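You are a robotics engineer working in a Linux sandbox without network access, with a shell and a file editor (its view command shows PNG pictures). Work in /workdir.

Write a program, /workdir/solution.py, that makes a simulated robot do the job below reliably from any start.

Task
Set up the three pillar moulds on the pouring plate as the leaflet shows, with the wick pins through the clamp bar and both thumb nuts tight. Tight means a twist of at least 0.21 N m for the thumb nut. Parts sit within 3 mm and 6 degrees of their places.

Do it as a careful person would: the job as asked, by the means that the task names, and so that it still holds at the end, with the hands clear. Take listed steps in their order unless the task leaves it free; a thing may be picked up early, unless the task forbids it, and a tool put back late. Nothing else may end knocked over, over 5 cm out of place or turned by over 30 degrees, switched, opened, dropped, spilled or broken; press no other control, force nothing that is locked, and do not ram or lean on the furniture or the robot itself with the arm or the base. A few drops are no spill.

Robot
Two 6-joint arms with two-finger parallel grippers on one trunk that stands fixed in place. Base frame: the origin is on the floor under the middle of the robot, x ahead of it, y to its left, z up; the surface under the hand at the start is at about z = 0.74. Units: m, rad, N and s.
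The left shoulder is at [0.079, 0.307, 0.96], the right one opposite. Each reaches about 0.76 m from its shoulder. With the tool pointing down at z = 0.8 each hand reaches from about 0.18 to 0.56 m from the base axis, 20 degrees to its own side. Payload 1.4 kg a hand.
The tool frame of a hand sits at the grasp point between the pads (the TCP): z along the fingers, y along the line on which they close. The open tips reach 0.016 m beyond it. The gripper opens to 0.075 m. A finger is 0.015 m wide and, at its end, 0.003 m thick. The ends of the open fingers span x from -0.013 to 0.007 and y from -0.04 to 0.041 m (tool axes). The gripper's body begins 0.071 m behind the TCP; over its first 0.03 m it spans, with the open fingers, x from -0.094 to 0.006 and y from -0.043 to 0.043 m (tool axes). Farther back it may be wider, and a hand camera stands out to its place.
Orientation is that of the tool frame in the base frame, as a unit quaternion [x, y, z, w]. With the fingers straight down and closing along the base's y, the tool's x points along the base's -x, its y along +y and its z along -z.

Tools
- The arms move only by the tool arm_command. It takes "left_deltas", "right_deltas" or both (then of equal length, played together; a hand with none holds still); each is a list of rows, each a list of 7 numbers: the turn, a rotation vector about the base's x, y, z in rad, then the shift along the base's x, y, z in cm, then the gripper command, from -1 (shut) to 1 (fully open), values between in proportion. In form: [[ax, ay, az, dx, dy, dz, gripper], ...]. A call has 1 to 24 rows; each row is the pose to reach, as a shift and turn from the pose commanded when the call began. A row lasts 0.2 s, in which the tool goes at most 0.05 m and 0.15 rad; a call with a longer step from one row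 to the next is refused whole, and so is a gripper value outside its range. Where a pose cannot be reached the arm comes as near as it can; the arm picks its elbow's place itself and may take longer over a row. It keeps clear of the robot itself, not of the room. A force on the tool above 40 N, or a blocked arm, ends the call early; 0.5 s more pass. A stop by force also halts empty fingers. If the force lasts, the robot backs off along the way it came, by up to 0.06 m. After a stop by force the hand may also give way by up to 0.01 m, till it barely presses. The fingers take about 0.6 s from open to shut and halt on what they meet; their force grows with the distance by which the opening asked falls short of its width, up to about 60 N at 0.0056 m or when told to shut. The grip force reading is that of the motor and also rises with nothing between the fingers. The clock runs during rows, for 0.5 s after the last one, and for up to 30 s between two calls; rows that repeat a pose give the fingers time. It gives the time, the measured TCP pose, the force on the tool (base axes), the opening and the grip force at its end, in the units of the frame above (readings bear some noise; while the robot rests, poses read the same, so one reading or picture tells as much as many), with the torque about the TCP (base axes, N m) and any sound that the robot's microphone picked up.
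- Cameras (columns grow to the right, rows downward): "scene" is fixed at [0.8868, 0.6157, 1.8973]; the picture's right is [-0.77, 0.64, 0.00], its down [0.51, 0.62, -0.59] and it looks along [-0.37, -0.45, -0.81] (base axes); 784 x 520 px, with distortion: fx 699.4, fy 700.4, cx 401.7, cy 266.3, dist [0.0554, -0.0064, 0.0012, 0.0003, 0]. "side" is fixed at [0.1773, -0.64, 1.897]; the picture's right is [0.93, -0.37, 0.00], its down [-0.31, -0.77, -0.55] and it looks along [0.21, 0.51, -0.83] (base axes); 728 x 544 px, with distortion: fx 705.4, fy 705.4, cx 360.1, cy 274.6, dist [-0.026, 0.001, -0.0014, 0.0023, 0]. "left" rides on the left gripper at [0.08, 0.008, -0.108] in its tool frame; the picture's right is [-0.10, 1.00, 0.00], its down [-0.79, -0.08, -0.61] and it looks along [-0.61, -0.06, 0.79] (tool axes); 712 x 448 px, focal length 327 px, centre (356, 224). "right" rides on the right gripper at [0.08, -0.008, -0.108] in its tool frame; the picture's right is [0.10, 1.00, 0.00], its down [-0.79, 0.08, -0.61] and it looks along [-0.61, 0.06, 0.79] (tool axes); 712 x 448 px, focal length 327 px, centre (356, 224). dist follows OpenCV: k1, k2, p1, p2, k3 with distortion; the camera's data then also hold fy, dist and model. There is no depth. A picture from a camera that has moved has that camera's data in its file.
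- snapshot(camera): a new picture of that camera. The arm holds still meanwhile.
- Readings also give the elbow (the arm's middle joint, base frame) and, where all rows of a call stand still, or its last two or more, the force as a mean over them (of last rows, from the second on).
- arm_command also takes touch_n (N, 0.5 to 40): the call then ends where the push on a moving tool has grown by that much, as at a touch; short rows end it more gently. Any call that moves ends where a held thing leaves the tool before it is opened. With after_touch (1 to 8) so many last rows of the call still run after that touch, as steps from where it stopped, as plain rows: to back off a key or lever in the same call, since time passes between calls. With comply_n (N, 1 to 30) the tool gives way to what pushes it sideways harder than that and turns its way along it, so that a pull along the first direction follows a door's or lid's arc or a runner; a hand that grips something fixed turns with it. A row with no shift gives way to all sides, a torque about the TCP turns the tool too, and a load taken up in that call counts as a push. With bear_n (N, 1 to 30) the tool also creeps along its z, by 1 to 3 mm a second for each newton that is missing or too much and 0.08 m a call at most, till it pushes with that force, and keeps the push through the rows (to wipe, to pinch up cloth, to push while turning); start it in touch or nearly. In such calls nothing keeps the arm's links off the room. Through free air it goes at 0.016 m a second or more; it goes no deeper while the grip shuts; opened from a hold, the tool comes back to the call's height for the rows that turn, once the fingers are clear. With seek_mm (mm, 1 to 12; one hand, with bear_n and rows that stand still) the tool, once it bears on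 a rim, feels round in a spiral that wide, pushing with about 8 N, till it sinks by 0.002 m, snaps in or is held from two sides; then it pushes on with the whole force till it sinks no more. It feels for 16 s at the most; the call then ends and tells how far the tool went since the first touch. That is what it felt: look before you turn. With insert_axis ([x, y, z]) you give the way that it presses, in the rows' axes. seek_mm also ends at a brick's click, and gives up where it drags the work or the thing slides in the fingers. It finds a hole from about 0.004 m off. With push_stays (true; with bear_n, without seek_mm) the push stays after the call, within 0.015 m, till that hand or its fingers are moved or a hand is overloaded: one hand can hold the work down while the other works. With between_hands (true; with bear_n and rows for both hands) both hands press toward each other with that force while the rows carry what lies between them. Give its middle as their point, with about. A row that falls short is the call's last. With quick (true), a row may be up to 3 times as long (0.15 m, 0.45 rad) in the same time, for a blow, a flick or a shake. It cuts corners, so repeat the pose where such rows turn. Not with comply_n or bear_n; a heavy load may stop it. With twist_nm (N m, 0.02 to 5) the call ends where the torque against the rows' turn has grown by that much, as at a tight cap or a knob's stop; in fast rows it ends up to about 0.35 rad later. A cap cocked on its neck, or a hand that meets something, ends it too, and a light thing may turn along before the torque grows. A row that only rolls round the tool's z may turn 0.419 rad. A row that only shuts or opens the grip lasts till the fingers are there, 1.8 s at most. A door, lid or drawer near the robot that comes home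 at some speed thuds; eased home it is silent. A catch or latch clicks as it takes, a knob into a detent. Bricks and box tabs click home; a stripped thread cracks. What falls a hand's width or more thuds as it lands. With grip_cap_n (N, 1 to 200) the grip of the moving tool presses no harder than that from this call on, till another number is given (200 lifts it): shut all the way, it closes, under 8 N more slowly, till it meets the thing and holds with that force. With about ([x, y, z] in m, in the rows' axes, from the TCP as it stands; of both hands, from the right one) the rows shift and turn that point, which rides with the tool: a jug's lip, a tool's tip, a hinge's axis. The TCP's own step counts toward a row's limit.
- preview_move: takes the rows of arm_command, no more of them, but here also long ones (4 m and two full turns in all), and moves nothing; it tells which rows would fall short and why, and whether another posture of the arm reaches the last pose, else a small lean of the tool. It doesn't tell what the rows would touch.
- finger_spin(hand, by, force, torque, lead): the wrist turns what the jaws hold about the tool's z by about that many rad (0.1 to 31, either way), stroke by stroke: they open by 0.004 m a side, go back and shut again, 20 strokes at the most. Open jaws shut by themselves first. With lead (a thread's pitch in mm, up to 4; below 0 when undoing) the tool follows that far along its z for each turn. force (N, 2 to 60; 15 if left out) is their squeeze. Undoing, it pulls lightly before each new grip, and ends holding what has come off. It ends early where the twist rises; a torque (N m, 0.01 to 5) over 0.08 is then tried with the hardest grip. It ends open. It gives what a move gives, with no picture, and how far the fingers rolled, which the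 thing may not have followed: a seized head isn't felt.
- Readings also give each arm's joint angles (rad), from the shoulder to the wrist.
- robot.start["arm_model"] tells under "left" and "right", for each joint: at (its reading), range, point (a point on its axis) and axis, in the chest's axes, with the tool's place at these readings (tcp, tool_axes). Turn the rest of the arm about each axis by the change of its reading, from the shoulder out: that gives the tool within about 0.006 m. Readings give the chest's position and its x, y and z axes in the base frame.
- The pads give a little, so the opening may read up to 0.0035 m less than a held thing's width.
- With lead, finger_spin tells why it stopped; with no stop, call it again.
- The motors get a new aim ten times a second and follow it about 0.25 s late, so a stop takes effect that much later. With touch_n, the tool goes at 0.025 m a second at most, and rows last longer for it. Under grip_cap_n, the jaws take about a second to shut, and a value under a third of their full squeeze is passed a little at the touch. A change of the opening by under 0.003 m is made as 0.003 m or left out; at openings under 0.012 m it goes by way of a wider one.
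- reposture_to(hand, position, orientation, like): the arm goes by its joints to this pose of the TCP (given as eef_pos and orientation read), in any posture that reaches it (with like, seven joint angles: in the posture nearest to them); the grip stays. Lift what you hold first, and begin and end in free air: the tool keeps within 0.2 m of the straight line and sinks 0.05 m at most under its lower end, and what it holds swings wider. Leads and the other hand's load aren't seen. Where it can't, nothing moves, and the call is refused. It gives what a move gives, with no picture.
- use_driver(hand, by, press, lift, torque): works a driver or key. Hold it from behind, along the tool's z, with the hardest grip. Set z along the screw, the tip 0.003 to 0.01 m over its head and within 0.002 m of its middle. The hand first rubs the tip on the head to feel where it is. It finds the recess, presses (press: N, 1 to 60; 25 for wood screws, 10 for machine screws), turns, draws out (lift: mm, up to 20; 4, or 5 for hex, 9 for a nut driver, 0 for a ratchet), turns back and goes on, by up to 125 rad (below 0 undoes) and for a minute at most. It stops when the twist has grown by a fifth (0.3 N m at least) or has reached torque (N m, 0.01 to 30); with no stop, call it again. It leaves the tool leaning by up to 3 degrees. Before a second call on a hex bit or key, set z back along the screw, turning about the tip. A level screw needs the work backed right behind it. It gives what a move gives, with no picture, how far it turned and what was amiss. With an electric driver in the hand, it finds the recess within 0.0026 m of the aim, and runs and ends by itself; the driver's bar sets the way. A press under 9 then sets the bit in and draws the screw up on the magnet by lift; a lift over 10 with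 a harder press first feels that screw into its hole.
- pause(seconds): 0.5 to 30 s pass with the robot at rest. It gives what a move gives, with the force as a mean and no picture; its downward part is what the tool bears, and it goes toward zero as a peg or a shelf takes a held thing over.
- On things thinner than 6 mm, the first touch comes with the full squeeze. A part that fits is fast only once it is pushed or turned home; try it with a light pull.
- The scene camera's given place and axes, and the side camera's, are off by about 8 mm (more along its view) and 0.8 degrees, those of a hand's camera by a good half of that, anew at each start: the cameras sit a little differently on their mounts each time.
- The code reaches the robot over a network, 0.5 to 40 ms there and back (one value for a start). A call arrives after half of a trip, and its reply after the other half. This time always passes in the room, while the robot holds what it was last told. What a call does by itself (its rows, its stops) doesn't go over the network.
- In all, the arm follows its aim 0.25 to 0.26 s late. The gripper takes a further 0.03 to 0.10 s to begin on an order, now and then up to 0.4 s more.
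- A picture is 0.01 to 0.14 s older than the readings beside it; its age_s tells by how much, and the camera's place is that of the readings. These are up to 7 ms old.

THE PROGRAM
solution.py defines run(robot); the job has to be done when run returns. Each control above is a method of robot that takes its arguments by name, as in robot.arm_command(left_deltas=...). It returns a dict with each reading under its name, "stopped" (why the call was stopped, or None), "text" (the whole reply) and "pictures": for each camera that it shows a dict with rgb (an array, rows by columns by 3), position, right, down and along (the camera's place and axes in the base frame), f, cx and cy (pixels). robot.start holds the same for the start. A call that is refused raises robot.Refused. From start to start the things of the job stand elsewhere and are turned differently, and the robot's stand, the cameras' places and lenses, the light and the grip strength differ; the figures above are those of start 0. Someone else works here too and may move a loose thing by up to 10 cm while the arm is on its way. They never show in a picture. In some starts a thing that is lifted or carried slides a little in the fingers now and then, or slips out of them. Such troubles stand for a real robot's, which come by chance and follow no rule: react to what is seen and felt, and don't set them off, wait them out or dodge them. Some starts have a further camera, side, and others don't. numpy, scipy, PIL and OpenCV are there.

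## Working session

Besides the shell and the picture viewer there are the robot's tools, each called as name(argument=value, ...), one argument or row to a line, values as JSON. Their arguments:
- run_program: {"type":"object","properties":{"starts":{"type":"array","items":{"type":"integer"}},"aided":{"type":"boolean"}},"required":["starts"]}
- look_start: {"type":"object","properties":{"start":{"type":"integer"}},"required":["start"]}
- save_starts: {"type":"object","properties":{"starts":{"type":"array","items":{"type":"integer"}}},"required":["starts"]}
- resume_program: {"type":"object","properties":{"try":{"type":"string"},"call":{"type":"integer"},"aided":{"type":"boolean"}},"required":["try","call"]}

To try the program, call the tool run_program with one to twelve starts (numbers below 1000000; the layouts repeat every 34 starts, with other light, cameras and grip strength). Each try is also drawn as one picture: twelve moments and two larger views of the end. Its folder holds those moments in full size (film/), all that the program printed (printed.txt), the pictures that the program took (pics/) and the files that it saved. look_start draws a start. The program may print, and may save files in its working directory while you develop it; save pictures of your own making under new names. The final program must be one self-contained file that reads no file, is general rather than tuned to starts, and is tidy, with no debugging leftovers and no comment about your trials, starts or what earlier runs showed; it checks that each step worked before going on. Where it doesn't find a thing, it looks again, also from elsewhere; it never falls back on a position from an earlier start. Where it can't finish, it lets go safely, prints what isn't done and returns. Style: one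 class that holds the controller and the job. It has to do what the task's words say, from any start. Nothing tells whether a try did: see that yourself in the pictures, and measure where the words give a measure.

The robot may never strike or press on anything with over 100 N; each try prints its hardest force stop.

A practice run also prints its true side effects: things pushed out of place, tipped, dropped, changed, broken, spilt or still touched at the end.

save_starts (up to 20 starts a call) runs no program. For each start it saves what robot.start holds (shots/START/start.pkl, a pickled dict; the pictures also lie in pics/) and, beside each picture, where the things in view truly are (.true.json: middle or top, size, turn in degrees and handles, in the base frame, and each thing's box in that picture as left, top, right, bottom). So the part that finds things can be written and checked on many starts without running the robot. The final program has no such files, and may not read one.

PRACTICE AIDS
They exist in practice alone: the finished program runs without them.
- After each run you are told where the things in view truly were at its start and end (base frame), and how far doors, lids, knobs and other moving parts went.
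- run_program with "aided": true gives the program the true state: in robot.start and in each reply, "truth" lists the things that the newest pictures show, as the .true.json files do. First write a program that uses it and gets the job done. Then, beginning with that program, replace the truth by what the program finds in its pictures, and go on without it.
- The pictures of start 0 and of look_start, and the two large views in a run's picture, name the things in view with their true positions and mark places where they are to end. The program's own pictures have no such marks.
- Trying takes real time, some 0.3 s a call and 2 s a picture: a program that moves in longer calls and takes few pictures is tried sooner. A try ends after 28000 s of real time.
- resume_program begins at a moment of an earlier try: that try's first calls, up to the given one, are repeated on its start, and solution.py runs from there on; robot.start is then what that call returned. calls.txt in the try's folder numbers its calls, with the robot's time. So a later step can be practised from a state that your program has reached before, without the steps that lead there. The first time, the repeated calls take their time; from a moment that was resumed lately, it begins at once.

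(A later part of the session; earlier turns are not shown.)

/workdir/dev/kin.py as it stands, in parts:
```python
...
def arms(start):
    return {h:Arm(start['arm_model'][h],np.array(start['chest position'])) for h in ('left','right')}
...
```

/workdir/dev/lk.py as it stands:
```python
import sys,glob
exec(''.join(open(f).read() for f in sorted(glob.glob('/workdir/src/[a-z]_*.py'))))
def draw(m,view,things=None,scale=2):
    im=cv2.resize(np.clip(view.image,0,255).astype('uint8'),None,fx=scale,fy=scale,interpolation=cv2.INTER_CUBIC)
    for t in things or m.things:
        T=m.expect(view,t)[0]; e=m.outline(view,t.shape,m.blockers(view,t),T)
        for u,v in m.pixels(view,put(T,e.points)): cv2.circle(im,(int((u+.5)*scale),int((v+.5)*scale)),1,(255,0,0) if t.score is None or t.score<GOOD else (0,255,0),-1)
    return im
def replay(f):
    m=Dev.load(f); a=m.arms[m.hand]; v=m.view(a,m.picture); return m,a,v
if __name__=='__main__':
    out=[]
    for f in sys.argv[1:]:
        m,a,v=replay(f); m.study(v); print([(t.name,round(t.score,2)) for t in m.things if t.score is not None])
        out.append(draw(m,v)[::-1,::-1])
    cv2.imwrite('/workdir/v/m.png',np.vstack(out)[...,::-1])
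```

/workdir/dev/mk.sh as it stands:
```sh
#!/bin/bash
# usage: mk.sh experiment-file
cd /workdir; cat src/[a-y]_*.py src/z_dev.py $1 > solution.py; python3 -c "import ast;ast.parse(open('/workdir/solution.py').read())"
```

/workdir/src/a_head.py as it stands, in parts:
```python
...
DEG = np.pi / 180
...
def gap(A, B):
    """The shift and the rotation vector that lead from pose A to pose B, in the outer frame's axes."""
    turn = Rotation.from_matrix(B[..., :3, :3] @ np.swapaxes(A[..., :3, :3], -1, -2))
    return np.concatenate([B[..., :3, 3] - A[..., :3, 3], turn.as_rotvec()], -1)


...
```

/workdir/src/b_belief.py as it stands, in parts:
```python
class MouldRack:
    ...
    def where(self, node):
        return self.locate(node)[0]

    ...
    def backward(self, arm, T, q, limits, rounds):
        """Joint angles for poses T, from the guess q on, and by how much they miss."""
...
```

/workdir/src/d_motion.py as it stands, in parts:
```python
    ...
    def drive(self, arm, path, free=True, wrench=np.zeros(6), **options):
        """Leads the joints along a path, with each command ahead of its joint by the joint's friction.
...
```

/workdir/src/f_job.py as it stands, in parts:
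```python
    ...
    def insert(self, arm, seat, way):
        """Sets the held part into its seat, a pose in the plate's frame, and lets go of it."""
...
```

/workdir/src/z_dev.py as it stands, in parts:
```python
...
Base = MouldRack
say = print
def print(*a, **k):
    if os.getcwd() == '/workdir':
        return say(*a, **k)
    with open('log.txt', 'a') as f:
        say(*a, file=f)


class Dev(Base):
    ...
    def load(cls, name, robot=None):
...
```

run_program(
  starts=[6,12,14,3],
  aided=true,
)

```text
start 6: the program ran to its end; ended at 36 s after 24 calls; force stops 0; side effects: none; picture: runs/038_start6/film.png
truly, at the start (base frame, m): pouring plate middle [0.551, 0.145, 0.822], turned -92.0 degrees; hexagon seal middle [0.497, 0.377, 0.761], turned -92.0 degrees; wick pin middle [0.6, 0.464, 0.805], turned -92.0 degrees; hexagon mould tube middle [0.384, -0.08, 0.793], turned -92.0 degrees; round seal middle [0.397, 0.379, 0.761], turned -92.0 degrees; wick pin middle [0.5, 0.466, 0.805], turned -92.0 degrees; round mould tube middle [0.584, -0.086, 0.793], turned -92.0 degrees; square seal middle [0.597, 0.374, 0.761], turned -92.0 degrees; wick pin middle [0.4, 0.469, 0.805], turned -92.0 degrees; square mould tube middle [0.484, -0.083, 0.793], turned -92.0 degrees; clamp bar middle [0.418, 0.151, 0.757], turned -103.0 degrees; nylon collar middle [0.381, -0.17, 0.755], turned -92.0 degrees; nylon collar middle [0.446, -0.172, 0.755], turned -92.0 degrees; thumb nut middle [0.516, -0.174, 0.758], turned -92.0 degrees; thumb nut middle [0.586, -0.176, 0.758], turned -92.0 degrees
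truly, at the end (base frame, m): pouring plate middle [0.551, 0.145, 0.822], turned -92.0 degrees; hexagon seal middle [0.497, 0.377, 0.761], turned -92.0 degrees; wick pin middle [0.6, 0.464, 0.805], turned -92.0 degrees; hexagon mould tube middle [0.384, -0.08, 0.793], turned -92.0 degrees; round seal middle [0.397, 0.379, 0.761], turned -92.0 degrees; wick pin middle [0.5, 0.466, 0.805], turned -92.0 degrees; round mould tube middle [0.584, -0.086, 0.793], turned -92.0 degrees; square seal middle [0.597, 0.374, 0.761], turned -92.0 degrees; wick pin middle [0.4, 0.469, 0.805], turned -92.0 degrees; square mould tube middle [0.484, -0.083, 0.793], turned -92.0 degrees; clamp bar middle [0.418, 0.151, 0.757], turned -103.0 degrees; nylon collar middle [0.381, -0.17, 0.755], turned -92.0 degrees; nylon collar middle [0.446, -0.172, 0.755], turned -92.0 degrees; thumb nut middle [0.516, -0.174, 0.758], turned -92.0 degrees; thumb nut middle [0.586, -0.176, 0.758], turned -92.0 degrees; pillar mould work board middle [0.491, 0.147, 0.745], turned -92.0 degrees
cam [  79.7    9.  -116.2] [-1.53589, 1.53589]
0 60.5 69.9 74.0 77.1 79.9 83.1 85.9 86.0 [-0.4, -1.0, -0.3] [0.01, -0.08, -0.03] 
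35 60.2 70.1 74.2 77.3 80.1 83.1 85.8 85.9 [0.5, 0.5, 0.5] [-0.03, -0.05, 0.01] 
75 60.0 70.0 74.0 77.1 80.0 82.9 85.6 85.9 [-0.2, -0.6, 0.3] [0.0, -0.04, 0.0]

start 12: the program ran to its end; ended at 36 s after 24 calls; force stops 0; side effects: none; picture: runs/038_start12/film.png
truly, at the start (base frame, m): pouring plate middle [0.41, 0.125, 0.822], turned -91.0 degrees; hexagon seal middle [0.355, 0.356, 0.761], turned -91.0 degrees; wick pin middle [0.456, 0.444, 0.805], turned -91.0 degrees; hexagon mould tube middle [0.246, -0.102, 0.793], turned -91.0 degrees; round seal middle [0.255, 0.357, 0.761], turned -91.0 degrees; wick pin middle [0.356, 0.446, 0.805], turned -91.0 degrees; round mould tube middle [0.446, -0.106, 0.793], turned -91.0 degrees; square seal middle [0.455, 0.354, 0.761], turned -91.0 degrees; wick pin middle [0.256, 0.447, 0.805], turned -91.0 degrees; square mould tube middle [0.346, -0.104, 0.793], turned -91.0 degrees; clamp bar middle [0.307, 0.099, 0.757], turned 91.0 degrees; nylon collar middle [0.245, -0.192, 0.755], turned -91.0 degrees; nylon collar middle [0.31, -0.194, 0.755], turned -91.0 degrees; thumb nut middle [0.38, -0.195, 0.758], turned -91.0 degrees; thumb nut middle [0.45, -0.196, 0.758], turned -91.0 degrees; lavender pane middle [0.503, 0.62, 0.807], turned -90.0 degrees
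truly, at the end (base frame, m): pouring plate middle [0.41, 0.125, 0.822], turned -91.0 degrees; hexagon seal middle [0.355, 0.356, 0.761], turned -91.0 degrees; wick pin middle [0.456, 0.444, 0.805], turned -91.0 degrees; hexagon mould tube middle [0.246, -0.102, 0.793], turned -91.0 degrees; round seal middle [0.255, 0.357, 0.761], turned -91.0 degrees; wick pin middle [0.356, 0.446, 0.805], turned -91.0 degrees; round mould tube middle [0.446, -0.106, 0.793], turned -91.0 degrees; square seal middle [0.455, 0.354, 0.761], turned -91.0 degrees; wick pin middle [0.256, 0.447, 0.805], turned -91.0 degrees; square mould tube middle [0.346, -0.104, 0.793], turned -91.0 degrees; clamp bar middle [0.307, 0.099, 0.757], turned 91.0 degrees; nylon collar middle [0.245, -0.192, 0.755], turned -91.0 degrees; nylon collar middle [0.31, -0.194, 0.755], turned -91.0 degrees; thumb nut middle [0.38, -0.195, 0.758], turned -91.0 degrees; thumb nut middle [0.45, -0.196, 0.758], turned -91.0 degrees; pillar mould work board middle [0.35, 0.126, 0.745], turned -91.0 degrees
cam [  81.3    6.3 -110.8] [-1.53589, 1.53589]
0 60.2 70.5 74.3 77.0 80.1 82.9 85.8 85.9 [0.5, 0.7, 0.5] [0.04, -0.11, 0.04] 
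35 60.2 69.8 73.7 77.2 80.1 82.7 85.7 85.9 [1.6, -0.4, 1.5] [0.0, -0.02, -0.02] 
75 60.0 69.9 73.8 76.6 80.1 82.4 85.6 85.8 [0.7, 0.1, 0.1] [0.0, -0.05, -0.04]

start 14: the program ran to its end; ended at 37 s after 24 calls; force stops 0; side effects: none; picture: runs/038_start14/film.png
truly, at the start (base frame, m): pouring plate middle [0.563, 0.041, 0.822], turned -91.0 degrees; hexagon seal middle [0.507, 0.272, 0.761], turned -91.0 degrees; wick pin middle [0.608, 0.361, 0.805], turned -91.0 degrees; hexagon mould tube middle [0.398, -0.186, 0.793], turned -91.0 degrees; round seal middle [0.407, 0.274, 0.761], turned -91.0 degrees; wick pin middle [0.508, 0.362, 0.805], turned -91.0 degrees; round mould tube middle [0.598, -0.189, 0.793], turned -91.0 degrees; square seal middle [0.607, 0.271, 0.761], turned -91.0 degrees; wick pin middle [0.408, 0.364, 0.805], turned -91.0 degrees; square mould tube middle [0.498, -0.187, 0.793], turned -91.0 degrees; clamp bar middle [0.413, 0.044, 0.757], turned -91.0 degrees; nylon collar middle [0.397, -0.276, 0.755], turned -91.0 degrees; nylon collar middle [0.462, -0.277, 0.755], turned -91.0 degrees; thumb nut middle [0.532, -0.278, 0.758], turned -91.0 degrees; thumb nut middle [0.602, -0.279, 0.758], turned -91.0 degrees; pillar mould work board middle [0.503, 0.042, 0.745], turned -91.0 degrees
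truly, at the end (base frame, m): pouring plate middle [0.563, 0.041, 0.822], turned -91.0 degrees; hexagon seal middle [0.507, 0.272, 0.761], turned -91.0 degrees; wick pin middle [0.608, 0.361, 0.805], turned -91.0 degrees; hexagon mould tube middle [0.398, -0.186, 0.793], turned -91.0 degrees; round seal middle [0.407, 0.274, 0.761], turned -91.0 degrees; wick pin middle [0.508, 0.362, 0.805], turned -91.0 degrees; round mould tube middle [0.598, -0.189, 0.793], turned -91.0 degrees; square seal middle [0.607, 0.271, 0.761], turned -91.0 degrees; wick pin middle [0.408, 0.364, 0.805], turned -91.0 degrees; square mould tube middle [0.498, -0.187, 0.793], turned -91.0 degrees; clamp bar middle [0.413, 0.044, 0.757], turned -91.0 degrees; nylon collar middle [0.397, -0.276, 0.755], turned -91.0 degrees; nylon collar middle [0.462, -0.277, 0.755], turned -91.0 degrees; thumb nut middle [0.532, -0.278, 0.758], turned -91.0 degrees; thumb nut middle [0.602, -0.279, 0.758], turned -91.0 degrees; pillar mould work board middle [0.503, 0.042, 0.745], turned -91.0 degrees
cam [  77.3    6.4 -104.3] [-1.53589, 1.53589]
0 59.8 69.8 74.0 76.5 79.7 83.4 86.0 87.6 [-1.0, 0.5, -1.0] [0.02, -0.03, 0.0] 
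35 60.4 69.8 73.6 77.0 79.6 82.9 85.8 87.6 [-1.7, 0.8, -2.7] [-0.01, -0.05, 0.0] 
75 60.3 69.9 73.6 77.3 79.9 82.8 86.0 87.2 [0.1, -0.8, 0.3] [0.01, 0.0, -0.01]

start 3: the program ran to its end; ended at 37 s after 24 calls; force stops 0; side effects: none; picture: runs/038_start3/film.png
truly, at the start (base frame, m): pouring plate middle [0.417, 0.254, 0.822], turned -92.0 degrees; hexagon seal middle [0.364, 0.485, 0.761], turned -92.0 degrees; wick pin middle [0.467, 0.572, 0.805], turned -92.0 degrees; hexagon mould tube middle [0.249, 0.029, 0.793], turned -92.0 degrees; round seal middle [0.264, 0.489, 0.761], turned -92.0 degrees; wick pin middle [0.367, 0.575, 0.805], turned -92.0 degrees; round mould tube middle [0.449, 0.022, 0.793], turned -92.0 degrees; square seal middle [0.464, 0.482, 0.761], turned -92.0 degrees; wick pin middle [0.267, 0.579, 0.805], turned -92.0 degrees; square mould tube middle [0.349, 0.026, 0.793], turned -92.0 degrees; clamp bar middle [0.267, 0.259, 0.757], turned -92.0 degrees; nylon collar middle [0.246, -0.061, 0.755], turned -92.0 degrees; nylon collar middle [0.311, -0.063, 0.755], turned -92.0 degrees; thumb nut middle [0.381, -0.065, 0.758], turned -92.0 degrees; thumb nut middle [0.451, -0.068, 0.758], turned -92.0 degrees; pillar mould work board middle [0.357, 0.256, 0.745], turned -92.0 degrees
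truly, at the end (base frame, m): pouring plate middle [0.417, 0.254, 0.822], turned -92.0 degrees; hexagon seal middle [0.364, 0.485, 0.761], turned -92.0 degrees; wick pin middle [0.467, 0.572, 0.805], turned -92.0 degrees; hexagon mould tube middle [0.249, 0.029, 0.793], turned -92.0 degrees; round seal middle [0.264, 0.489, 0.761], turned -92.0 degrees; wick pin middle [0.367, 0.575, 0.805], turned -92.0 degrees; round mould tube middle [0.449, 0.022, 0.793], turned -92.0 degrees; square seal middle [0.464, 0.482, 0.761], turned -92.0 degrees; wick pin middle [0.267, 0.579, 0.805], turned -92.0 degrees; square mould tube middle [0.349, 0.026, 0.793], turned -92.0 degrees; clamp bar middle [0.267, 0.259, 0.757], turned -92.0 degrees; nylon collar middle [0.246, -0.061, 0.755], turned -92.0 degrees; nylon collar middle [0.311, -0.063, 0.755], turned -92.0 degrees; thumb nut middle [0.381, -0.065, 0.758], turned -92.0 degrees; thumb nut middle [0.451, -0.068, 0.758], turned -92.0 degrees; pillar mould work board middle [0.357, 0.256, 0.745], turned -92.0 degrees
cam [  85.1    3.8 -113.4] [-1.53589, 1.53589]
0 59.7 70.0 73.6 76.6 80.0 82.9 85.7 87.3 [0.3, -0.1, 0.4] [0.0, 0.01, 0.0] 
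35 60.3 69.9 74.1 77.2 80.1 82.7 86.0 87.2 [-0.5, -0.3, 0.2] [0.0, 0.01, 0.02] 
75 59.8 69.5 74.3 76.4 80.1 83.1 85.6 87.3 [0.4, 0.4, 0.7] [-0.01, 0.01, 0.0]
```

```bash
cd /workdir; ls runs/036_start6/film | head -20; python3 - <<'E'
import sys; sys.path.insert(0,'dev')
from lk import *
for n in (160,348,525,541,550,553,556,677,720,729,731,743,745,757):
    m=pickle.load(open(f'runs/033_start6/lk_{n}.pkl','rb')); a=m['arms'][m['hand']]
    qa=Base.backward(Record(forward=Base.forward),a,a.aim,a.q,a.limits+[[-1],[1]],9)[0]
    print(n,(a.q/DEG).round(1),((qa-a.q)/DEG).round(1),gap(a.reading,a.aim)[:3].round(1),m['reply']['left_ft_force'],m['reply']['left_wrist_torque'],a.reading[:3,3].round())
E
```

```text
00_0s.png
01_23s.png
02_47s.png
03_59s.png
04_75s.png
05_96s.png
06_115s.png
07_139s.png
08_164s.png
09_185s.png
10_220s.png
11_254s.png
160 [18.8 60.2 29.7 73.7 90.9  2.6] [ 0.   0.7 -0.2  2.5  0.   0.1] [-10.3   3.1  -6.1] [-3.5, 0.4, -1.1] [-0.02, -0.12, 0.0] [552. 133. 908.]
348 [  8.9  50.8  40.   78.4  60.8 -81. ] [ 0.   0.7 -1.2  2.2 -0.1  0. ] [-5.6  0.4 -1.4] [1.0, -0.6, -0.8] [-0.02, -0.07, 0.02] [556. 179. 946.]
525 [  7.2  47.2  46.3  77.2 110.4  77.8] [ 0.2  0.7 -0.8  0.8  0.3  0.4] [-0.6 -0.5 -2.3] [-1.9, 0.0, 0.2] [0.0, 0.0, -0.02] [551. 256. 941.]
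541 [ 35.6  57.2  37.2  60.2 112.4  45.8] [ 0.2  1.2 -3.2  1.6  0.1  0.3] [ 1.5 -3.1  4.7] [-2.3, 2.4, -2.6] [-0.03, -0.04, 0.0] [541.  -1. 914.]
550 [ 35.5  60.4  29.2  63.6 112.   45.8] [ 0.3  0.8 -0.7  1.4  0.4  0.2] [-4.1  0.9 -5.3] [-3.6, 2.2, -0.9] [0.01, -0.03, -0.03] [548.  -7. 924.]
553 [ 39.7  45.2  56.9  46.9 120.8  46.6] [ 0.2 -0.6  0.  -1.1  0.3 -0.3] [ 2.4 -3.5  7.7] [3.6, -3.7, 0.9] [0.01, 0.03, 0.0] [523. -10. 938.]
556 [ 39.8  43.4  59.4  45.3 120.8  46.8] [-0.1  1.1 -1.1  0.4 -0.  -0.5] [ 2.  -0.2 -4.1] [-1.3, 0.6, -0.4] [0.0, -0.02, -0.01] [521.  -9. 942.]
677 [  2.6  52.6  38.   78.2 100.4  73.9] [ 0.   0.1  0.2  3.5  0.  -0.1] [-15.6   0.5  -3.3] [2.8, -0.3, 0.7] [-0.01, -0.1, -0.01] [570. 266. 935.]
720 [  2.9  52.2  38.6  78.5 100.5  74.3] [-0.4  1.4 -2.3  4.3 -0.5 -0.4] [-11.9   2.7  -3.4] [-2.2, 0.1, 0.1] [0.01, -0.12, 0.01] [568. 263. 935.]
729 [ 2.4 54.2 34.9 76.6 99.6 70.5] [ 0.   1.1 -2.1  8.6  0.  -0. ] [-30.5   1.   -3.5] [-5.2, 0.2, -2.5] [-0.01, -0.29, -0.02] [584. 265. 937.]
731 [  2.4  53.2  36.3  77.5 100.3  74.1] [-0.1  1.  -1.4  8.8  0.  -0.4] [-33.6   2.2  -6. ] [-3.9, 0.5, -1.9] [-0.03, -0.26, -0.04] [579. 266. 939.]
743 [ 2.5 54.2 34.1 76.5 99.7 66.2] [-0.   0.6 -1.9  8.5 -0.  -0.1] [-30.5   1.2  -0.8] [-5.4, 0.6, -3.0] [-0.02, -0.27, -0.03] [584. 266. 941.]
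745 [  2.4  53.2  36.7  77.7 100.3  73.9] [-0.1  0.8 -1.4  8.4  0.1 -0.2] [-31.6   2.3  -3.3] [-2.5, 0.6, -2.1] [0.01, -0.27, -0.02] [576. 266. 937.]
757 [  2.6  53.4  37.   77.8 100.   70.4] [-0.   0.7 -2.4  6.8  0.  -0.3] [-21.9   1.6   2.9] [-3.8, 0.9, -2.6] [-0.03, -0.27, -0.04] [572. 265. 933.]
```

View /workdir/runs/036_start6/film.png

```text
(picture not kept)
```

```bash
cd /workdir; cat > dev/x4.py <<'E'


def run(robot):
    m = Dev(robot)
    arm = m.arms['left']
    for q1, q2 in ((10, 60), (10, 30), (35, 30), (50, 30), (50, 38), (50, 24)):
        out = []
        for q3 in (60, 70, 77, 84):
            goal = np.array([10, q1, q2, q3, 90, 0]) * DEG
            arm.sag[:] = 0
            m.drive(arm, np.linspace(arm.q, goal, 4 + int(np.abs(arm.q - goal).max() / .1))[1:], free=False)
            out.append(f'{(arm.q[1:4] / DEG).round(1)}')
        say(q1, q2, ' '.join(out), m.reply['left_ft_force'], m.reply['left_wrist_torque'], [k for k in m.reply if 'reach' in k])
        r = robot.preview_move(left_deltas=[[0, 0, 0, 0, 0, .01, 1]])
        say('    ', r['text'][:200])
E
dev/mk.sh dev/x4.py
```

```text
(no output)
```

run_program(
  starts=[6],
  aided=true,
)

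```text
start 6: the program crashed; ended at 39 s after 28 calls; force stops 0; side effects: none; picture: runs/039_start6/film.png
truly, at the start (base frame, m): pouring plate middle [0.551, 0.145, 0.822], turned -92.0 degrees; hexagon seal middle [0.497, 0.377, 0.761], turned -92.0 degrees; wick pin middle [0.6, 0.464, 0.805], turned -92.0 degrees; hexagon mould tube middle [0.384, -0.08, 0.793], turned -92.0 degrees; round seal middle [0.397, 0.379, 0.761], turned -92.0 degrees; wick pin middle [0.5, 0.466, 0.805], turned -92.0 degrees; round mould tube middle [0.584, -0.086, 0.793], turned -92.0 degrees; square seal middle [0.597, 0.374, 0.761], turned -92.0 degrees; wick pin middle [0.4, 0.469, 0.805], turned -92.0 degrees; square mould tube middle [0.484, -0.083, 0.793], turned -92.0 degrees; clamp bar middle [0.418, 0.151, 0.757], turned -103.0 degrees; nylon collar middle [0.381, -0.17, 0.755], turned -92.0 degrees; nylon collar middle [0.446, -0.172, 0.755], turned -92.0 degrees; thumb nut middle [0.516, -0.174, 0.758], turned -92.0 degrees; thumb nut middle [0.586, -0.176, 0.758], turned -92.0 degrees
truly, at the end (base frame, m): pouring plate middle [0.551, 0.145, 0.822], turned -92.0 degrees; hexagon seal middle [0.497, 0.377, 0.761], turned -92.0 degrees; wick pin middle [0.6, 0.464, 0.805], turned -92.0 degrees; hexagon mould tube middle [0.384, -0.08, 0.793], turned -92.0 degrees; round seal middle [0.397, 0.379, 0.761], turned -92.0 degrees; wick pin middle [0.5, 0.466, 0.805], turned -92.0 degrees; round mould tube middle [0.584, -0.086, 0.793], turned -92.0 degrees; square seal middle [0.597, 0.374, 0.761], turned -92.0 degrees; wick pin middle [0.4, 0.469, 0.805], turned -92.0 degrees; square mould tube middle [0.484, -0.083, 0.793], turned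 -92.0 degrees; clamp bar middle [0.418, 0.151, 0.757], turned -103.0 degrees; nylon collar middle [0.381, -0.17, 0.755], turned -92.0 degrees; nylon collar middle [0.446, -0.172, 0.755], turned -92.0 degrees; thumb nut middle [0.516, -0.174, 0.758], turned -92.0 degrees; thumb nut middle [0.586, -0.176, 0.758], turned -92.0 degrees; pillar mould work board middle [0.491, 0.147, 0.745], turned -92.0 degrees
10 60 [10.7 58.6 60.8] [10.3 59.5 70.4] [ 9.7 60.4 76.9] [10.6 59.2 84.2] [1.5, 0.1, 1.5] [0.01, 0.01, 0.01] []
     every row is in reach
10 30 [ 9.9 27.8 61.1] [ 9.9 30.7 69.9] [10.1 29.1 77.3] [11.5 27.5 84.4] [0.5, 0.5, 0.3] [-0.02, -0.06, 0.0] []
     every row is in reach
35 30 [36.4 28.  60.6] [35.5 29.  71. ] [35.3 29.4 77.8] [35.5 28.7 79. ] [2.8, -0.8, 2.4] [-0.01, -0.17, 0.02] []
     every row is in reach
50 30 [50.  30.7 59.8] [49.8 31.3 69.3] [50.1 30.1 74.8] [50.7 28.3 74.1] [-4.5, 0.5, -3.1] [-0.05, -0.38, 0.0] []
     every row is in reach
50 38 [50.4 37.2 60.2] [49.9 38.  70.3] [49.9 38.4 77.1] [49.7 37.9 78.5] [-4.3, 0.7, -2.2] [-0.05, -0.25, 0.01] []
     every row is in reach
Traceback (most recent call last):
  File "solution.py", line 1532, in run
    m.drive(arm, np.linspace(arm.q, goal, 4 + int(np.abs(arm.q - goal).max() / .1))[1:], free=False)
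    ~~~~~~~^^^^^^^^^^^^^^^^^^^^^^^^^^^^^^^^^^^^^^^^^^^^^^^^^^^^^^^^^^^^^^^^^^^^^^^^^^^^^^^^^^^^^^^^^
  File "solution.py", line 850, in drive
    done = self.play(arm, aims, **options)
  File "solution.py", line 835, in play
    return all(self.command(arm, chunk, **options) for chunk in np.array_split(np.array(rows), (len(rows) + 23) // 24))
  File "solution.py", line 835, in <genexpr>
    return all(self.command(arm, chunk, **options) for chunk in np.array_split(np.array(rows), (len(rows) + 23) // 24))
               ~~~~~~~~~~~~^^^^^^^^^^^^^^^^^^^^^^^
  File "solution.py", line 1374, in command
    return super().command(arm, aims, **k)
           ~~~~~~~~~~~~~~~^^^^^^^^^^^^^^^^
  File "solution.py", line 824, in command
    require(not stop or 'torque grew' in stop, f'the {arm.hand} arm was stopped')
    ~~~~~~~^^^^^^^^^^^^^^^^^^^^^^^^^^^^^^^^^^^^^^^^^^^^^^^^^^^^^^^^^^^^^^^^^^^^^^
  File "solution.py", line 48, in require
    raise RuntimeError(trouble)
RuntimeError: the left arm was stopped
```

```bash
cd /workdir; cat runs/039_start6/log.txt; ls shots/6/pics; python3 -c "
import cv2,glob,numpy as np
fs=sorted(glob.glob('shots/6/pics/*s[ci]*e.png'))+sorted(glob.glob('runs/039_start6/film/*.png'))[-2:]
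print(fs)
ims=[cv2.resize(cv2.imread(f),(784,540)) for f in fs]
ims+= [ims[0]*0]*(len(ims)%2)
cv2.imwrite('v/m.png',np.vstack([np.hstack(ims[i:i+2]) for i in range(0,len(ims),2)]))"
```

```text
   ! 23 38.7 stopped in row 1 (left hand): the arm was blocked; the commanded pose is now the measured one {} [582. 207. 975.] 75.0
000_left.json
000_left.png
000_left.true.json
000_right.json
000_right.png
000_right.true.json
000_scene.json
000_scene.png
000_scene.true.json
000_side.json
000_side.png
000_side.true.json
['shots/6/pics/000_scene.png', 'shots/6/pics/000_side.png', 'runs/039_start6/film/10_36s.png', 'runs/039_start6/film/11_39s.png']
```

View /workdir/v/m.png

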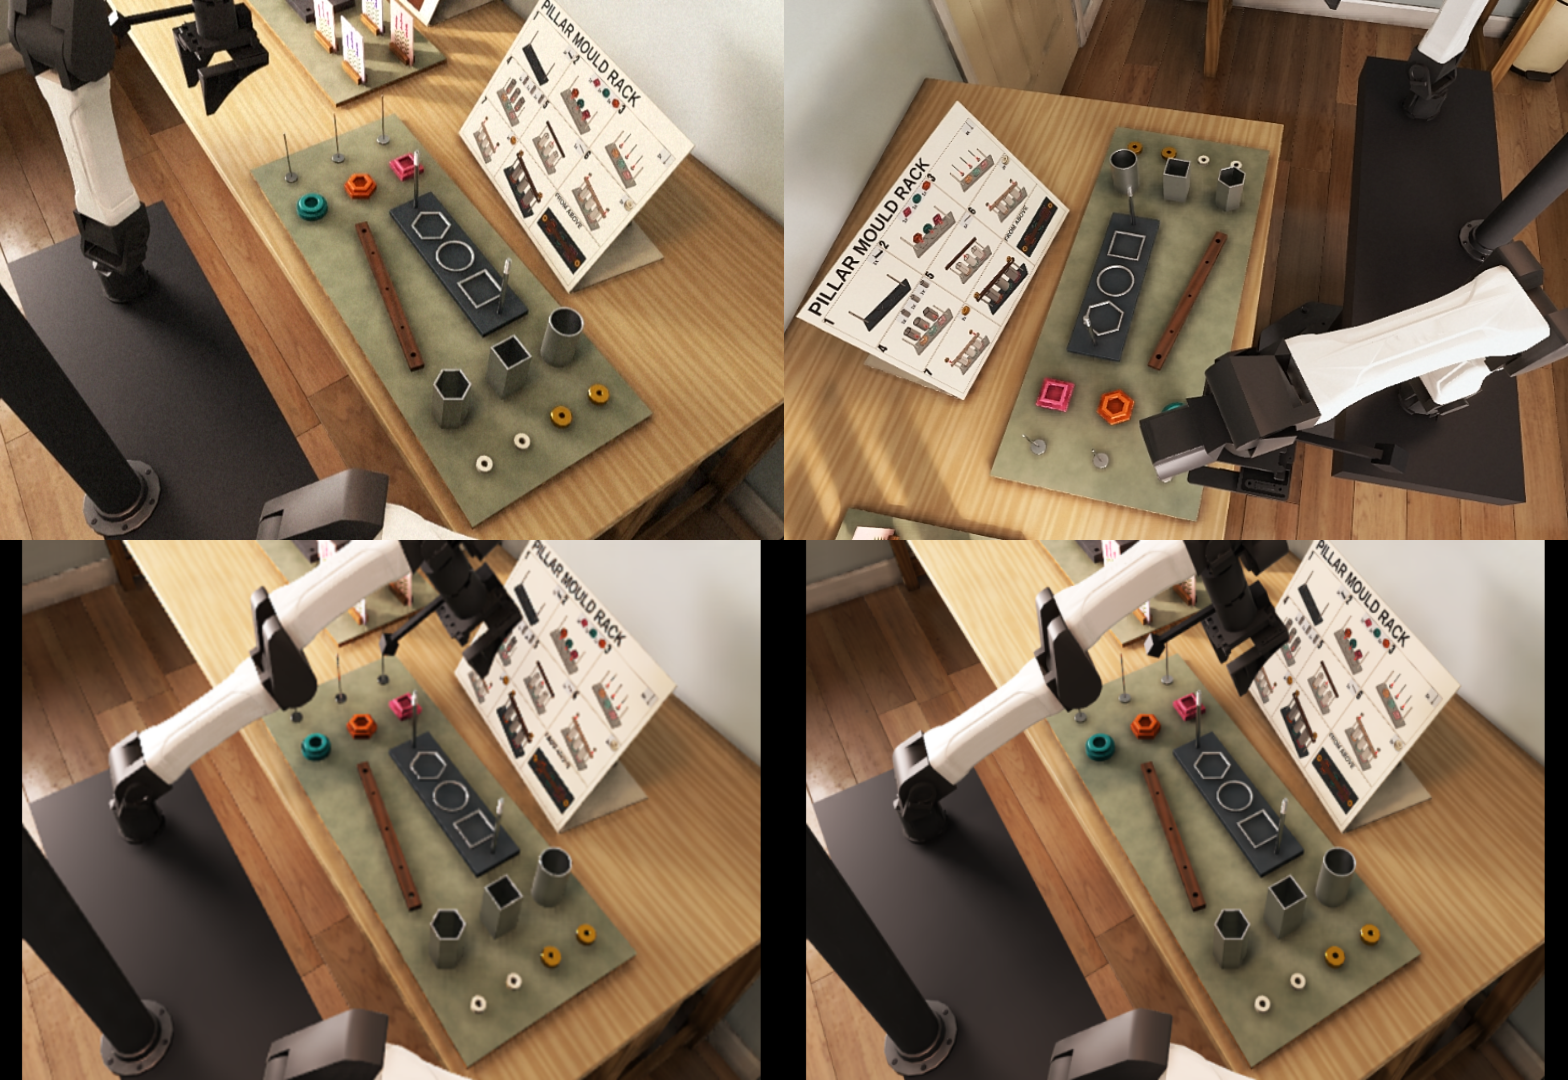

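```bash
cd /workdir; python3 - <<'E'
import sys; sys.path.insert(0,'dev')
from lk import *
for s,ns in ((6,(156,160,348,525,541,550,553,677,720,729,731,745,757)),(33,(644,664)),(27,(590,)),(16,(325,618)),(5,(464,)),(23,(603,))):
  for n in ns:
    m=Dev.load(f'runs/033_start{s}/lk_{n}.pkl'); a=m.arms[m.hand]
    T=m.where(a.tool)
    qt,miss=m.backward(a,T,a.q+a.offset.T,a.limits+[[-1],[1]],30)
    qa=m.backward(a,a.aim,a.q,a.limits+[[-1],[1]],9)[0]
    print(s,n,(a.q/DEG).round(1),'cmd-q3',((qa-a.q)[3]/DEG).round(1),'true',(qt/DEG).round(1),miss.round(1),'base',gap(a.foot,a.base.T)[:3].round(1),(gap(a.foot,a.base.T)[3:]/DEG).round(1),(a.offset.T/DEG).round(1))
E
```

```text
6 156 [18.7 62.7 41.8 61.8 90.8  2.4] cmd-q3 1.0 true [17.8 68.9 30.5 72.  90.5  1.9] 0.0 base [11.7 -5.5 -0.1] [-0.5 -1.2  0.4] [-0.7  1.2  0.8  4.2 -0.2 -0.3]
6 160 [18.8 60.2 29.7 73.7 90.9  2.6] cmd-q3 2.5 true [18.  59.8 32.  76.6 90.7  2.3] 10.9 base [11.7 -5.4 -0.1] [-0.5 -1.2  0.3] [-0.7  1.2  0.8  4.2 -0.2 -0.3]
6 348 [  8.9  50.8  40.   78.4  60.8 -81. ] cmd-q3 2.2 true [  8.3  56.   31.1  86.8  60.4 -81.2] 0.0 base [10.9 -5.9 -1.7] [-0.4 -1.3  0.3] [-0.7  1.4  0.3  4.5 -0.2 -0.6]
6 525 [  7.2  47.2  46.3  77.2 110.4  77.8] cmd-q3 0.8 true [  6.6  51.8  38.6  85.4 109.9  77.7] 0.0 base [11.  -6.1 -2. ] [-0.4 -1.4  0.4] [-0.7  1.4  0.3  4.6 -0.3 -0.7]
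6 541 [ 35.6  57.2  37.2  60.2 112.4  45.8] cmd-q3 1.6 true [ 34.3  64.6  24.1  70.9 112.3  44.7] 0.0 base [11.  -6.1 -2.1] [-0.4 -1.4  0.4] [-0.7  1.4  0.2  4.6 -0.3 -0.8]
6 550 [ 35.5  60.4  29.2  63.6 112.   45.8] cmd-q3 1.4 true [ 34.3  67.9  15.9  74.2 111.9  44.7] 3.9 base [11.  -6.1 -2.1] [-0.4 -1.4  0.4] [-0.7  1.4  0.2  4.6 -0.3 -0.8]
6 553 [ 39.7  45.2  56.9  46.9 120.8  46.6] cmd-q3 -1.1 true [ 38.5  48.9  51.3  53.5 120.8  45.5] 0.0 base [11.  -6.1 -2.1] [-0.4 -1.4  0.4] [-0.7  1.4  0.2  4.6 -0.3 -0.8]
6 677 [  2.6  52.6  38.   78.2 100.4  73.9] cmd-q3 3.5 true [ 2.  59.5 25.5 88.7 99.8 73.7] 0.0 base [10.8 -6.2 -2.1] [-0.4 -1.4  0.4] [-0.7  1.5  0.2  4.6 -0.3 -0.8]
6 720 [  2.9  52.2  38.6  78.5 100.5  74.3] cmd-q3 4.3 true [ 2.3 58.2 28.  88.  99.9 74. ] 0.0 base [10.7 -6.4 -2.2] [-0.4 -1.4  0.4] [-0.7  1.5  0.1  4.7 -0.3 -0.8]
6 729 [ 2.4 54.2 34.9 76.6 99.6 70.5] cmd-q3 8.6 true [ 2.  61.5 21.7 87.6 99.1 70.4] 0.0 base [10.7 -6.4 -2.2] [-0.4 -1.4  0.4] [-0.7  1.5  0.1  4.8 -0.3 -0.8]
6 731 [  2.4  53.2  36.3  77.5 100.3  74.1] cmd-q3 8.8 true [ 1.9 60.1 23.8 88.1 99.7 74. ] 0.0 base [10.7 -6.4 -2.2] [-0.4 -1.4  0.4] [-0.7  1.5  0.1  4.8 -0.3 -0.8]
6 745 [  2.4  53.2  36.7  77.7 100.3  73.9] cmd-q3 8.4 true [ 1.9 59.9 24.5 88.2 99.8 73.7] 0.0 base [10.7 -6.5 -2.2] [-0.4 -1.4  0.4] [-0.7  1.5  0.1  4.8 -0.3 -0.8]
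6 757 [  2.6  53.4  37.   77.8 100.   70.4] cmd-q3 6.8 true [ 2.1 59.6 26.  87.7 99.5 70.2] 0.0 base [10.7 -6.5 -2.3] [-0.4 -1.4  0.4] [-0.7  1.5  0.1  4.8 -0.3 -0.8]
33 644 [-12.5  42.4  49.1  85.5  88.9  29.5] cmd-q3 0.7 true [-11.7  42.7  49.2  87.9  89.4  28.2] 0.0 base [ 4.1 -1.6 -3.2] [ 0.1 -0.7 -0.1] [ 0.3  0.5  0.2  2.8  0.4 -1.6]
33 664 [-14.8  36.6  58.6  82.4  89.   55.1] cmd-q3 0.5 true [-14.   37.1  58.4  84.8  89.3  53.8] 0.0 base [ 4.2 -1.6 -3.1] [ 0.1 -0.7 -0.1] [ 0.3  0.5  0.3  2.7  0.4 -1.6]
27 590 [ 9.4 42.4 48.6 85.2 85.5 42.7] cmd-q3 2.2 true [ 9.9 41.6 50.8 86.8 89.3 42.6] 0.0 base [-2.9 -0.9 -2.2] [-0.1 -0.3 -0.1] [ 0.3  0.5 -0.1  2.9  4.  -0.3]
16 325 [-3.2 40.4 57.5 84.3 90.2 89.1] cmd-q3 0.0 true [-3.4 40.3 57.9 82.2 90.3 87.9] 0.0 base [ 1.2 -0.1 -0.7] [-0.  -1.6  0. ] [-0.1  1.5  0.2 -2.   0.  -1. ]
16 618 [17.4 48.7 45.5 84.3 99.1 74.1] cmd-q3 0.2 true [17.3 48.9 45.5 82.5 99.5 73.4] 0.0 base [ 1.5 -1.1 -0.4] [ 0.  -1.6  0.1] [-0.2  1.6  0.2 -2.   0.  -1. ]
5 464 [-2.6 41.2 49.3 84.8 99.4 73.3] cmd-q3 0.4 true [-2.  39.  53.8 84.5 99.6 74.2] 0.0 base [-5.3 -1.3 -2.4] [-0.1 -1.1 -0.1] [0.2 1.1 0.2 1.6 0.1 0.6]
23 603 [16.5 41.1 50.2 84.2 97.2 64.5] cmd-q3 0.8 true [16.8 41.1 50.4 85.1 98.9 67.1] 0.0 base [-0.7 -0.3 -0.7] [-0.1 -1.2 -0.1] [0.2 1.1 0.3 0.7 1.5 2.3]
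```

```bash
cd /workdir; cut -c1-200 runs/035_start12/printed.txt; cat runs/035_start12/log.txt | cut -c1-200 | head -30; python3 dev/ins.py seal 033 | cut -c1-230
```

```text
1 open 48.0 0.1 [([0.355, 0.356, 0.761], [0.06, 0.052, 0.02], -91.0)]
2 w-2 38.4 38.4 38.4 1.7 [([0.356, 0.356, 0.775], [0.06, 0.052, 0.02], -91.0)]
   stop: stopped in row 2 (left hand): the held thing left the tool; 
3 w-3 33.4 37.3 37.6 1.8 [([0.354, 0.356, 0.776], [0.06, 0.052, 0.02], -91.0)]
4 cap2 35.8 32.8 33.6 6.0 [([0.354, 0.356, 0.776], [0.06, 0.052, 0.02], -91.0)]
5 cap4 33.8 34.4 34.4 5.0 [([0.353, 0.355, 0.774], [0.06, 0.052, 0.02], -91.0)]
6 cap6 33.4 32.8 32.8 8.0 [([0.352, 0.355, 0.774], [0.06, 0.052, 0.02], -91.0)]
7 cap10 33.8 33.2 33.2 6.9 [([0.352, 0.356, 0.775], [0.06, 0.052, 0.02], -91.0)]
8 open 48.2 0.0 [([0.35, 0.356, 0.761], [0.06, 0.052, 0.02], -91.0)]
  look 31 left t=80.5 [ 0.8 -0.3  0.1] [-0.1 -0.  -0.2] ppl0.89 hse1.07 wpi1.07 wpi1.04 sse1.08 wpi1.09 0.2 
  look 39 left t=88.7 [-0.7  0.1 -0.3] [-0.1  0.1 -0.1] ppl0.92 hse1.05 wpi1.07 wpi1.04 0.2 
   ! 41 91.0 stopped in row 2 (left hand): the held thing left the tool; the commanded pose is now the measured one {} [337. 359. 778.] 33.4
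  look 47 left t=97.3 [0.7 0.8 0.2] [-0.1 -0.1 -0. ] ppl0.91 hse1.04 wpi1.07 wpi1.01 wpi1.05 0.2 
  jaws 35.8 11.9
  jaws 32.8 4.8
  look 57 left t=108.0 [0.  0.7 0.1] [-0.1 -0.1  0.1] ppl0.96 hse1.03 wpi1.03 wpi1.07 0.2 
  settle True 4 [[-0.3, -0.1, 0.0]] sag [-0. -1.  2. -0.  1.  1.] fr [4. 6. 3. 4. 4. 2.]
  jaws 33.8 2.8
  jaws 34.4 5.6
  look 68 left t=118.9 [-0.  -0.3  0. ] [-0.  0.  0.] ppl0.97 hse1.04 wpi1.06 wpi1.06 0.2 
  jaws 33.4 13.2
  jaws 32.8 8.8
  look 77 left t=129.1 [ 0.7 -0.6 -0.5] [ 0.1 -0.  -0.3] ppl0.96 hse1.03 wpi1.03 wpi1.04 0.2 
  jaws 33.8 5.9
  jaws 33.2 6.9
  look 86 left t=138.7 [-0.9  0.1  0.7] [0.  0.1 0.1] ppl0.93 hse1.03 wpi1.02 wpi1.03 0.2 
0 hex L50 j32.7 (2.5 z-1.7 t0.7 F5.6) (1.4 z0.3 t0.3 F5.6) | T 0[-78. 0.6 22.] (0.4 z0.7 t0.4)
0 rou L20 j41.4 (2.1 z-2.1 t0.4 F6.4) (1.6 z0.1 t0.6 F6.4) | T 0[1. -0. 22.] (0.4 z0.5 t0.1)
0 squ L30 j34.7 (2.5 z-1.4 t0.7 F6.8) (1.2 z0.1 t0.6 F6.8) | T 0[78. 0.5 22.] (0.3 z-0.1 t0.4)
3 hex L0 j33.6 (0.2 z-2.6 t0.1 F6.0) (0.6 z-1.0 t0.1 F6.0) | T 0[-78. -0.8 22.] (0.4 z0.1 t0.2)
3 rou L0 j41.3 (1.1 z-1.4 t0.6 F7.3) (0.9 z-0.8 t0.6 F7.3) | T 0[1. -1. 22.] (0.4 z-0.3 t0.2)
3 squ L0 j35.0 (1.1 z-0.1 t0.4 F5.6) (0.4 z0.4 t0.3 F5.6) | T 0[79.1 -0. 22.] (0.1 z0.4 t0.3)
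5 hex L0 j34.0 (0.2 z-1.6 t0.4 F3.2) (1.4 z-0.4 t0.6 F3.2) | T 1[-79. 0.6 22.] (0.5 z0.3 t0.4)
5 rou L0 j42.0 (1.0 z-1.8 t0.2 F7.1) (0.2 z-0.8 t0.7 F7.1) | T 0[-1. -0. 22.] (0.4 z-1.2 t1.2)
5 squ L20 j35.2 (1.9 z-1.6 t0.4 F5.7) (1.3 z-0.9 t0.1 F5.7) | T 0[78. -0.2 22.] (0.6 z-0.3 t0.4)
6 hex L50 j33.4 (3.3 z-3.0 t1.0 F3.9) (1.3 z-0.3 t0.8 F3.9) | T 0[-78. 1.6 22.] (0.1 z0.7 t0.3)
6 rou L10 j42.0 (5.7 z-2.0 t1.4 F6.4) (0.9 z-0.6 t0.1 F6.4) | T 0[1. 0. 22.] (0.3 z-0.2 t0.3)
6 squ L20 j35.0 (1.7 z-2.3 t0.4 F8.7) (0.6 z-0.6 t0.2 F8.7) | T 0[78. -1.2 22.] (0.0 z0.2 t0.1)
9 hex L0 j35.5 (1.1 z-2.9 t0.3 F5.3) (0.8 z-0.5 t0.3 F5.3) | T 0[-78.1 -0.4 22.] (0.4 z-0.2 t0.3)
9 rou L0 !!al is not where it was L0 j41.6 (3.3 z-0.9 t0.4 F7.3) (1.3 z-0.9 t0.2 F7.3) | T 0[-0. -1. 22.] (0.7 z0.2 t0.1)
9 squ L10 j34.9 (1.5 z-0.2 t0.1 F8.4) (0.7 z0.7 t0.2 F8.4) | T 0[78. -0.3 22.] (0.5 z1.0 t0.3)
12 hex L0 j35.6 (0.6 z-3.4 t0.1 F3.2) (1.2 z-2.5 t0.4 F3.2) | T 2[-80. 2. 23.] !!e left arm was stopped L0 !!al is not where it was !!gon seal is to be seen !!gon seal is to be seen !!gon seal is to be seen !!gon seal is to be see
14 hex L50 j33.7 (1.3 z-1.5 t0.5 F6.9) (0.1 z0.3 t0.4 F6.9) | T 0[-77. 0.2 22.] (0.4 z0.5 t0.4)
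14 rou L20 j42.2 (1.1 z-2.1 t0.4 F6.6) (0.9 z-0.7 t0.2 F6.6) | T 0[-0. 1. 22.] (0.6 z-0.0 t0.0)
14 squ L40 j34.7 (1.6 z-1.7 t0.2 F7.6) (1.1 z0.3 t0.1 F7.6) | T 0[79. -1.3 22.] (0.3 z0.2 t0.0)
16 hex L0 j33.9 (0.8 z-1.6 t0.2 F5.5) (0.7 z-0.5 t0.1 F5.5) | T 0[-79.1 0. 22.] (0.4 z0.4 t0.4)
16 rou L0 j42.0 (0.4 z-1.2 t0.4 F5.9) (0.3 z-1.0 t0.3 F5.9) | T 0[-1. 0. 22.] (0.5 z-1.4 t0.9)
16 squ L30 j34.7 (2.1 z-1.2 t0.4 F7.1) (1.3 z0.0 t0.1 F7.1) | T 0[77. -1.7 22.] (0.6 z-0.0 t0.2)
23 hex L50 j35.4 (2.4 z-2.3 t0.3 F6.6) (1.7 z0.2 t1.1 F6.6) | T 0[-77.1 0.3 22.] (0.3 z0.5 t0.2)
23 rou L0 j41.8 (3.5 z-0.7 t0.2 F5.7) (0.7 z-0.8 t0.1 F5.7) | T 0[0. -1. 22.] (0.5 z0.0 t0.1)
23 squ L30 j34.7 (1.9 z-1.4 t0.5 F5.0) (1.1 z0.4 t0.3 F5.0) | T 0[79.1 -0.9 22.] (0.4 z0.3 t0.3)
27 hex L0 j33.8 (0.6 z-2.7 t0.1 F4.7) (0.3 z-1.0 t0.2 F4.7) | T 0[-78. 1.7 22.] (0.1 z-0.0 t0.2)
27 rou L0 j42.4 (1.3 z-2.6 t0.4 F6.0) (1.6 z-1.5 t0.4 F6.0) | T 0[0. 0. 22.] (1.3 z-1.4 t0.6)
27 squ L10 j34.8 (2.3 z-0.9 t0.4 F6.3) (1.1 z0.0 t0.4 F6.3) | T 0[77. -0.4 22.] (0.7 z0.4 t0.0)
28 hex L0 j34.0 (0.4 z-2.8 t0.2 F7.3) (1.9 z-1.3 t0.1 F7.3) | T 0[-78. 0.7 22.] (0.4 z0.3 t0.4)
28 rou L10 j41.8 (4.5 z-1.9 t0.9 F10.0) (0.9 z0.2 t0.6 F10.0) | T 0[0. 0. 22.] (0.6 z0.3 t0.1)
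28 squ L20 j35.0 (1.2 z0.2 t0.2 F5.9) (1.2 z2.6 t3.9 F5.9) (3.2 z-0.6 t0.9 F6.7) (0.3 z1.6 t2.2 F6.7) | T 5[78. 2.5 24.] (0.3 z0.2 t0.9)
33 hex L0 j33.9 (0.9 z-1.8 t0.6 F3.7) (0.5 z-0.8 t0.5 F3.7) | T 0[-78. 0.1 22.] (0.8 z0.6 t0.4)
33 rou L0 j41.2 (2.8 z-0.9 t0.3 F6.3) (1.3 z0.2 t0.4 F6.3) | T 1[0. 0. 22.] (0.5 z0.2 t0.6)
33 squ L10 j35.3 (1.9 z-2.0 t0.5 F6.2) (1.6 z-0.8 t0.4 F6.2) | T 0[78. -0.2 22.] (1.0 z0.5 t0.1)
```

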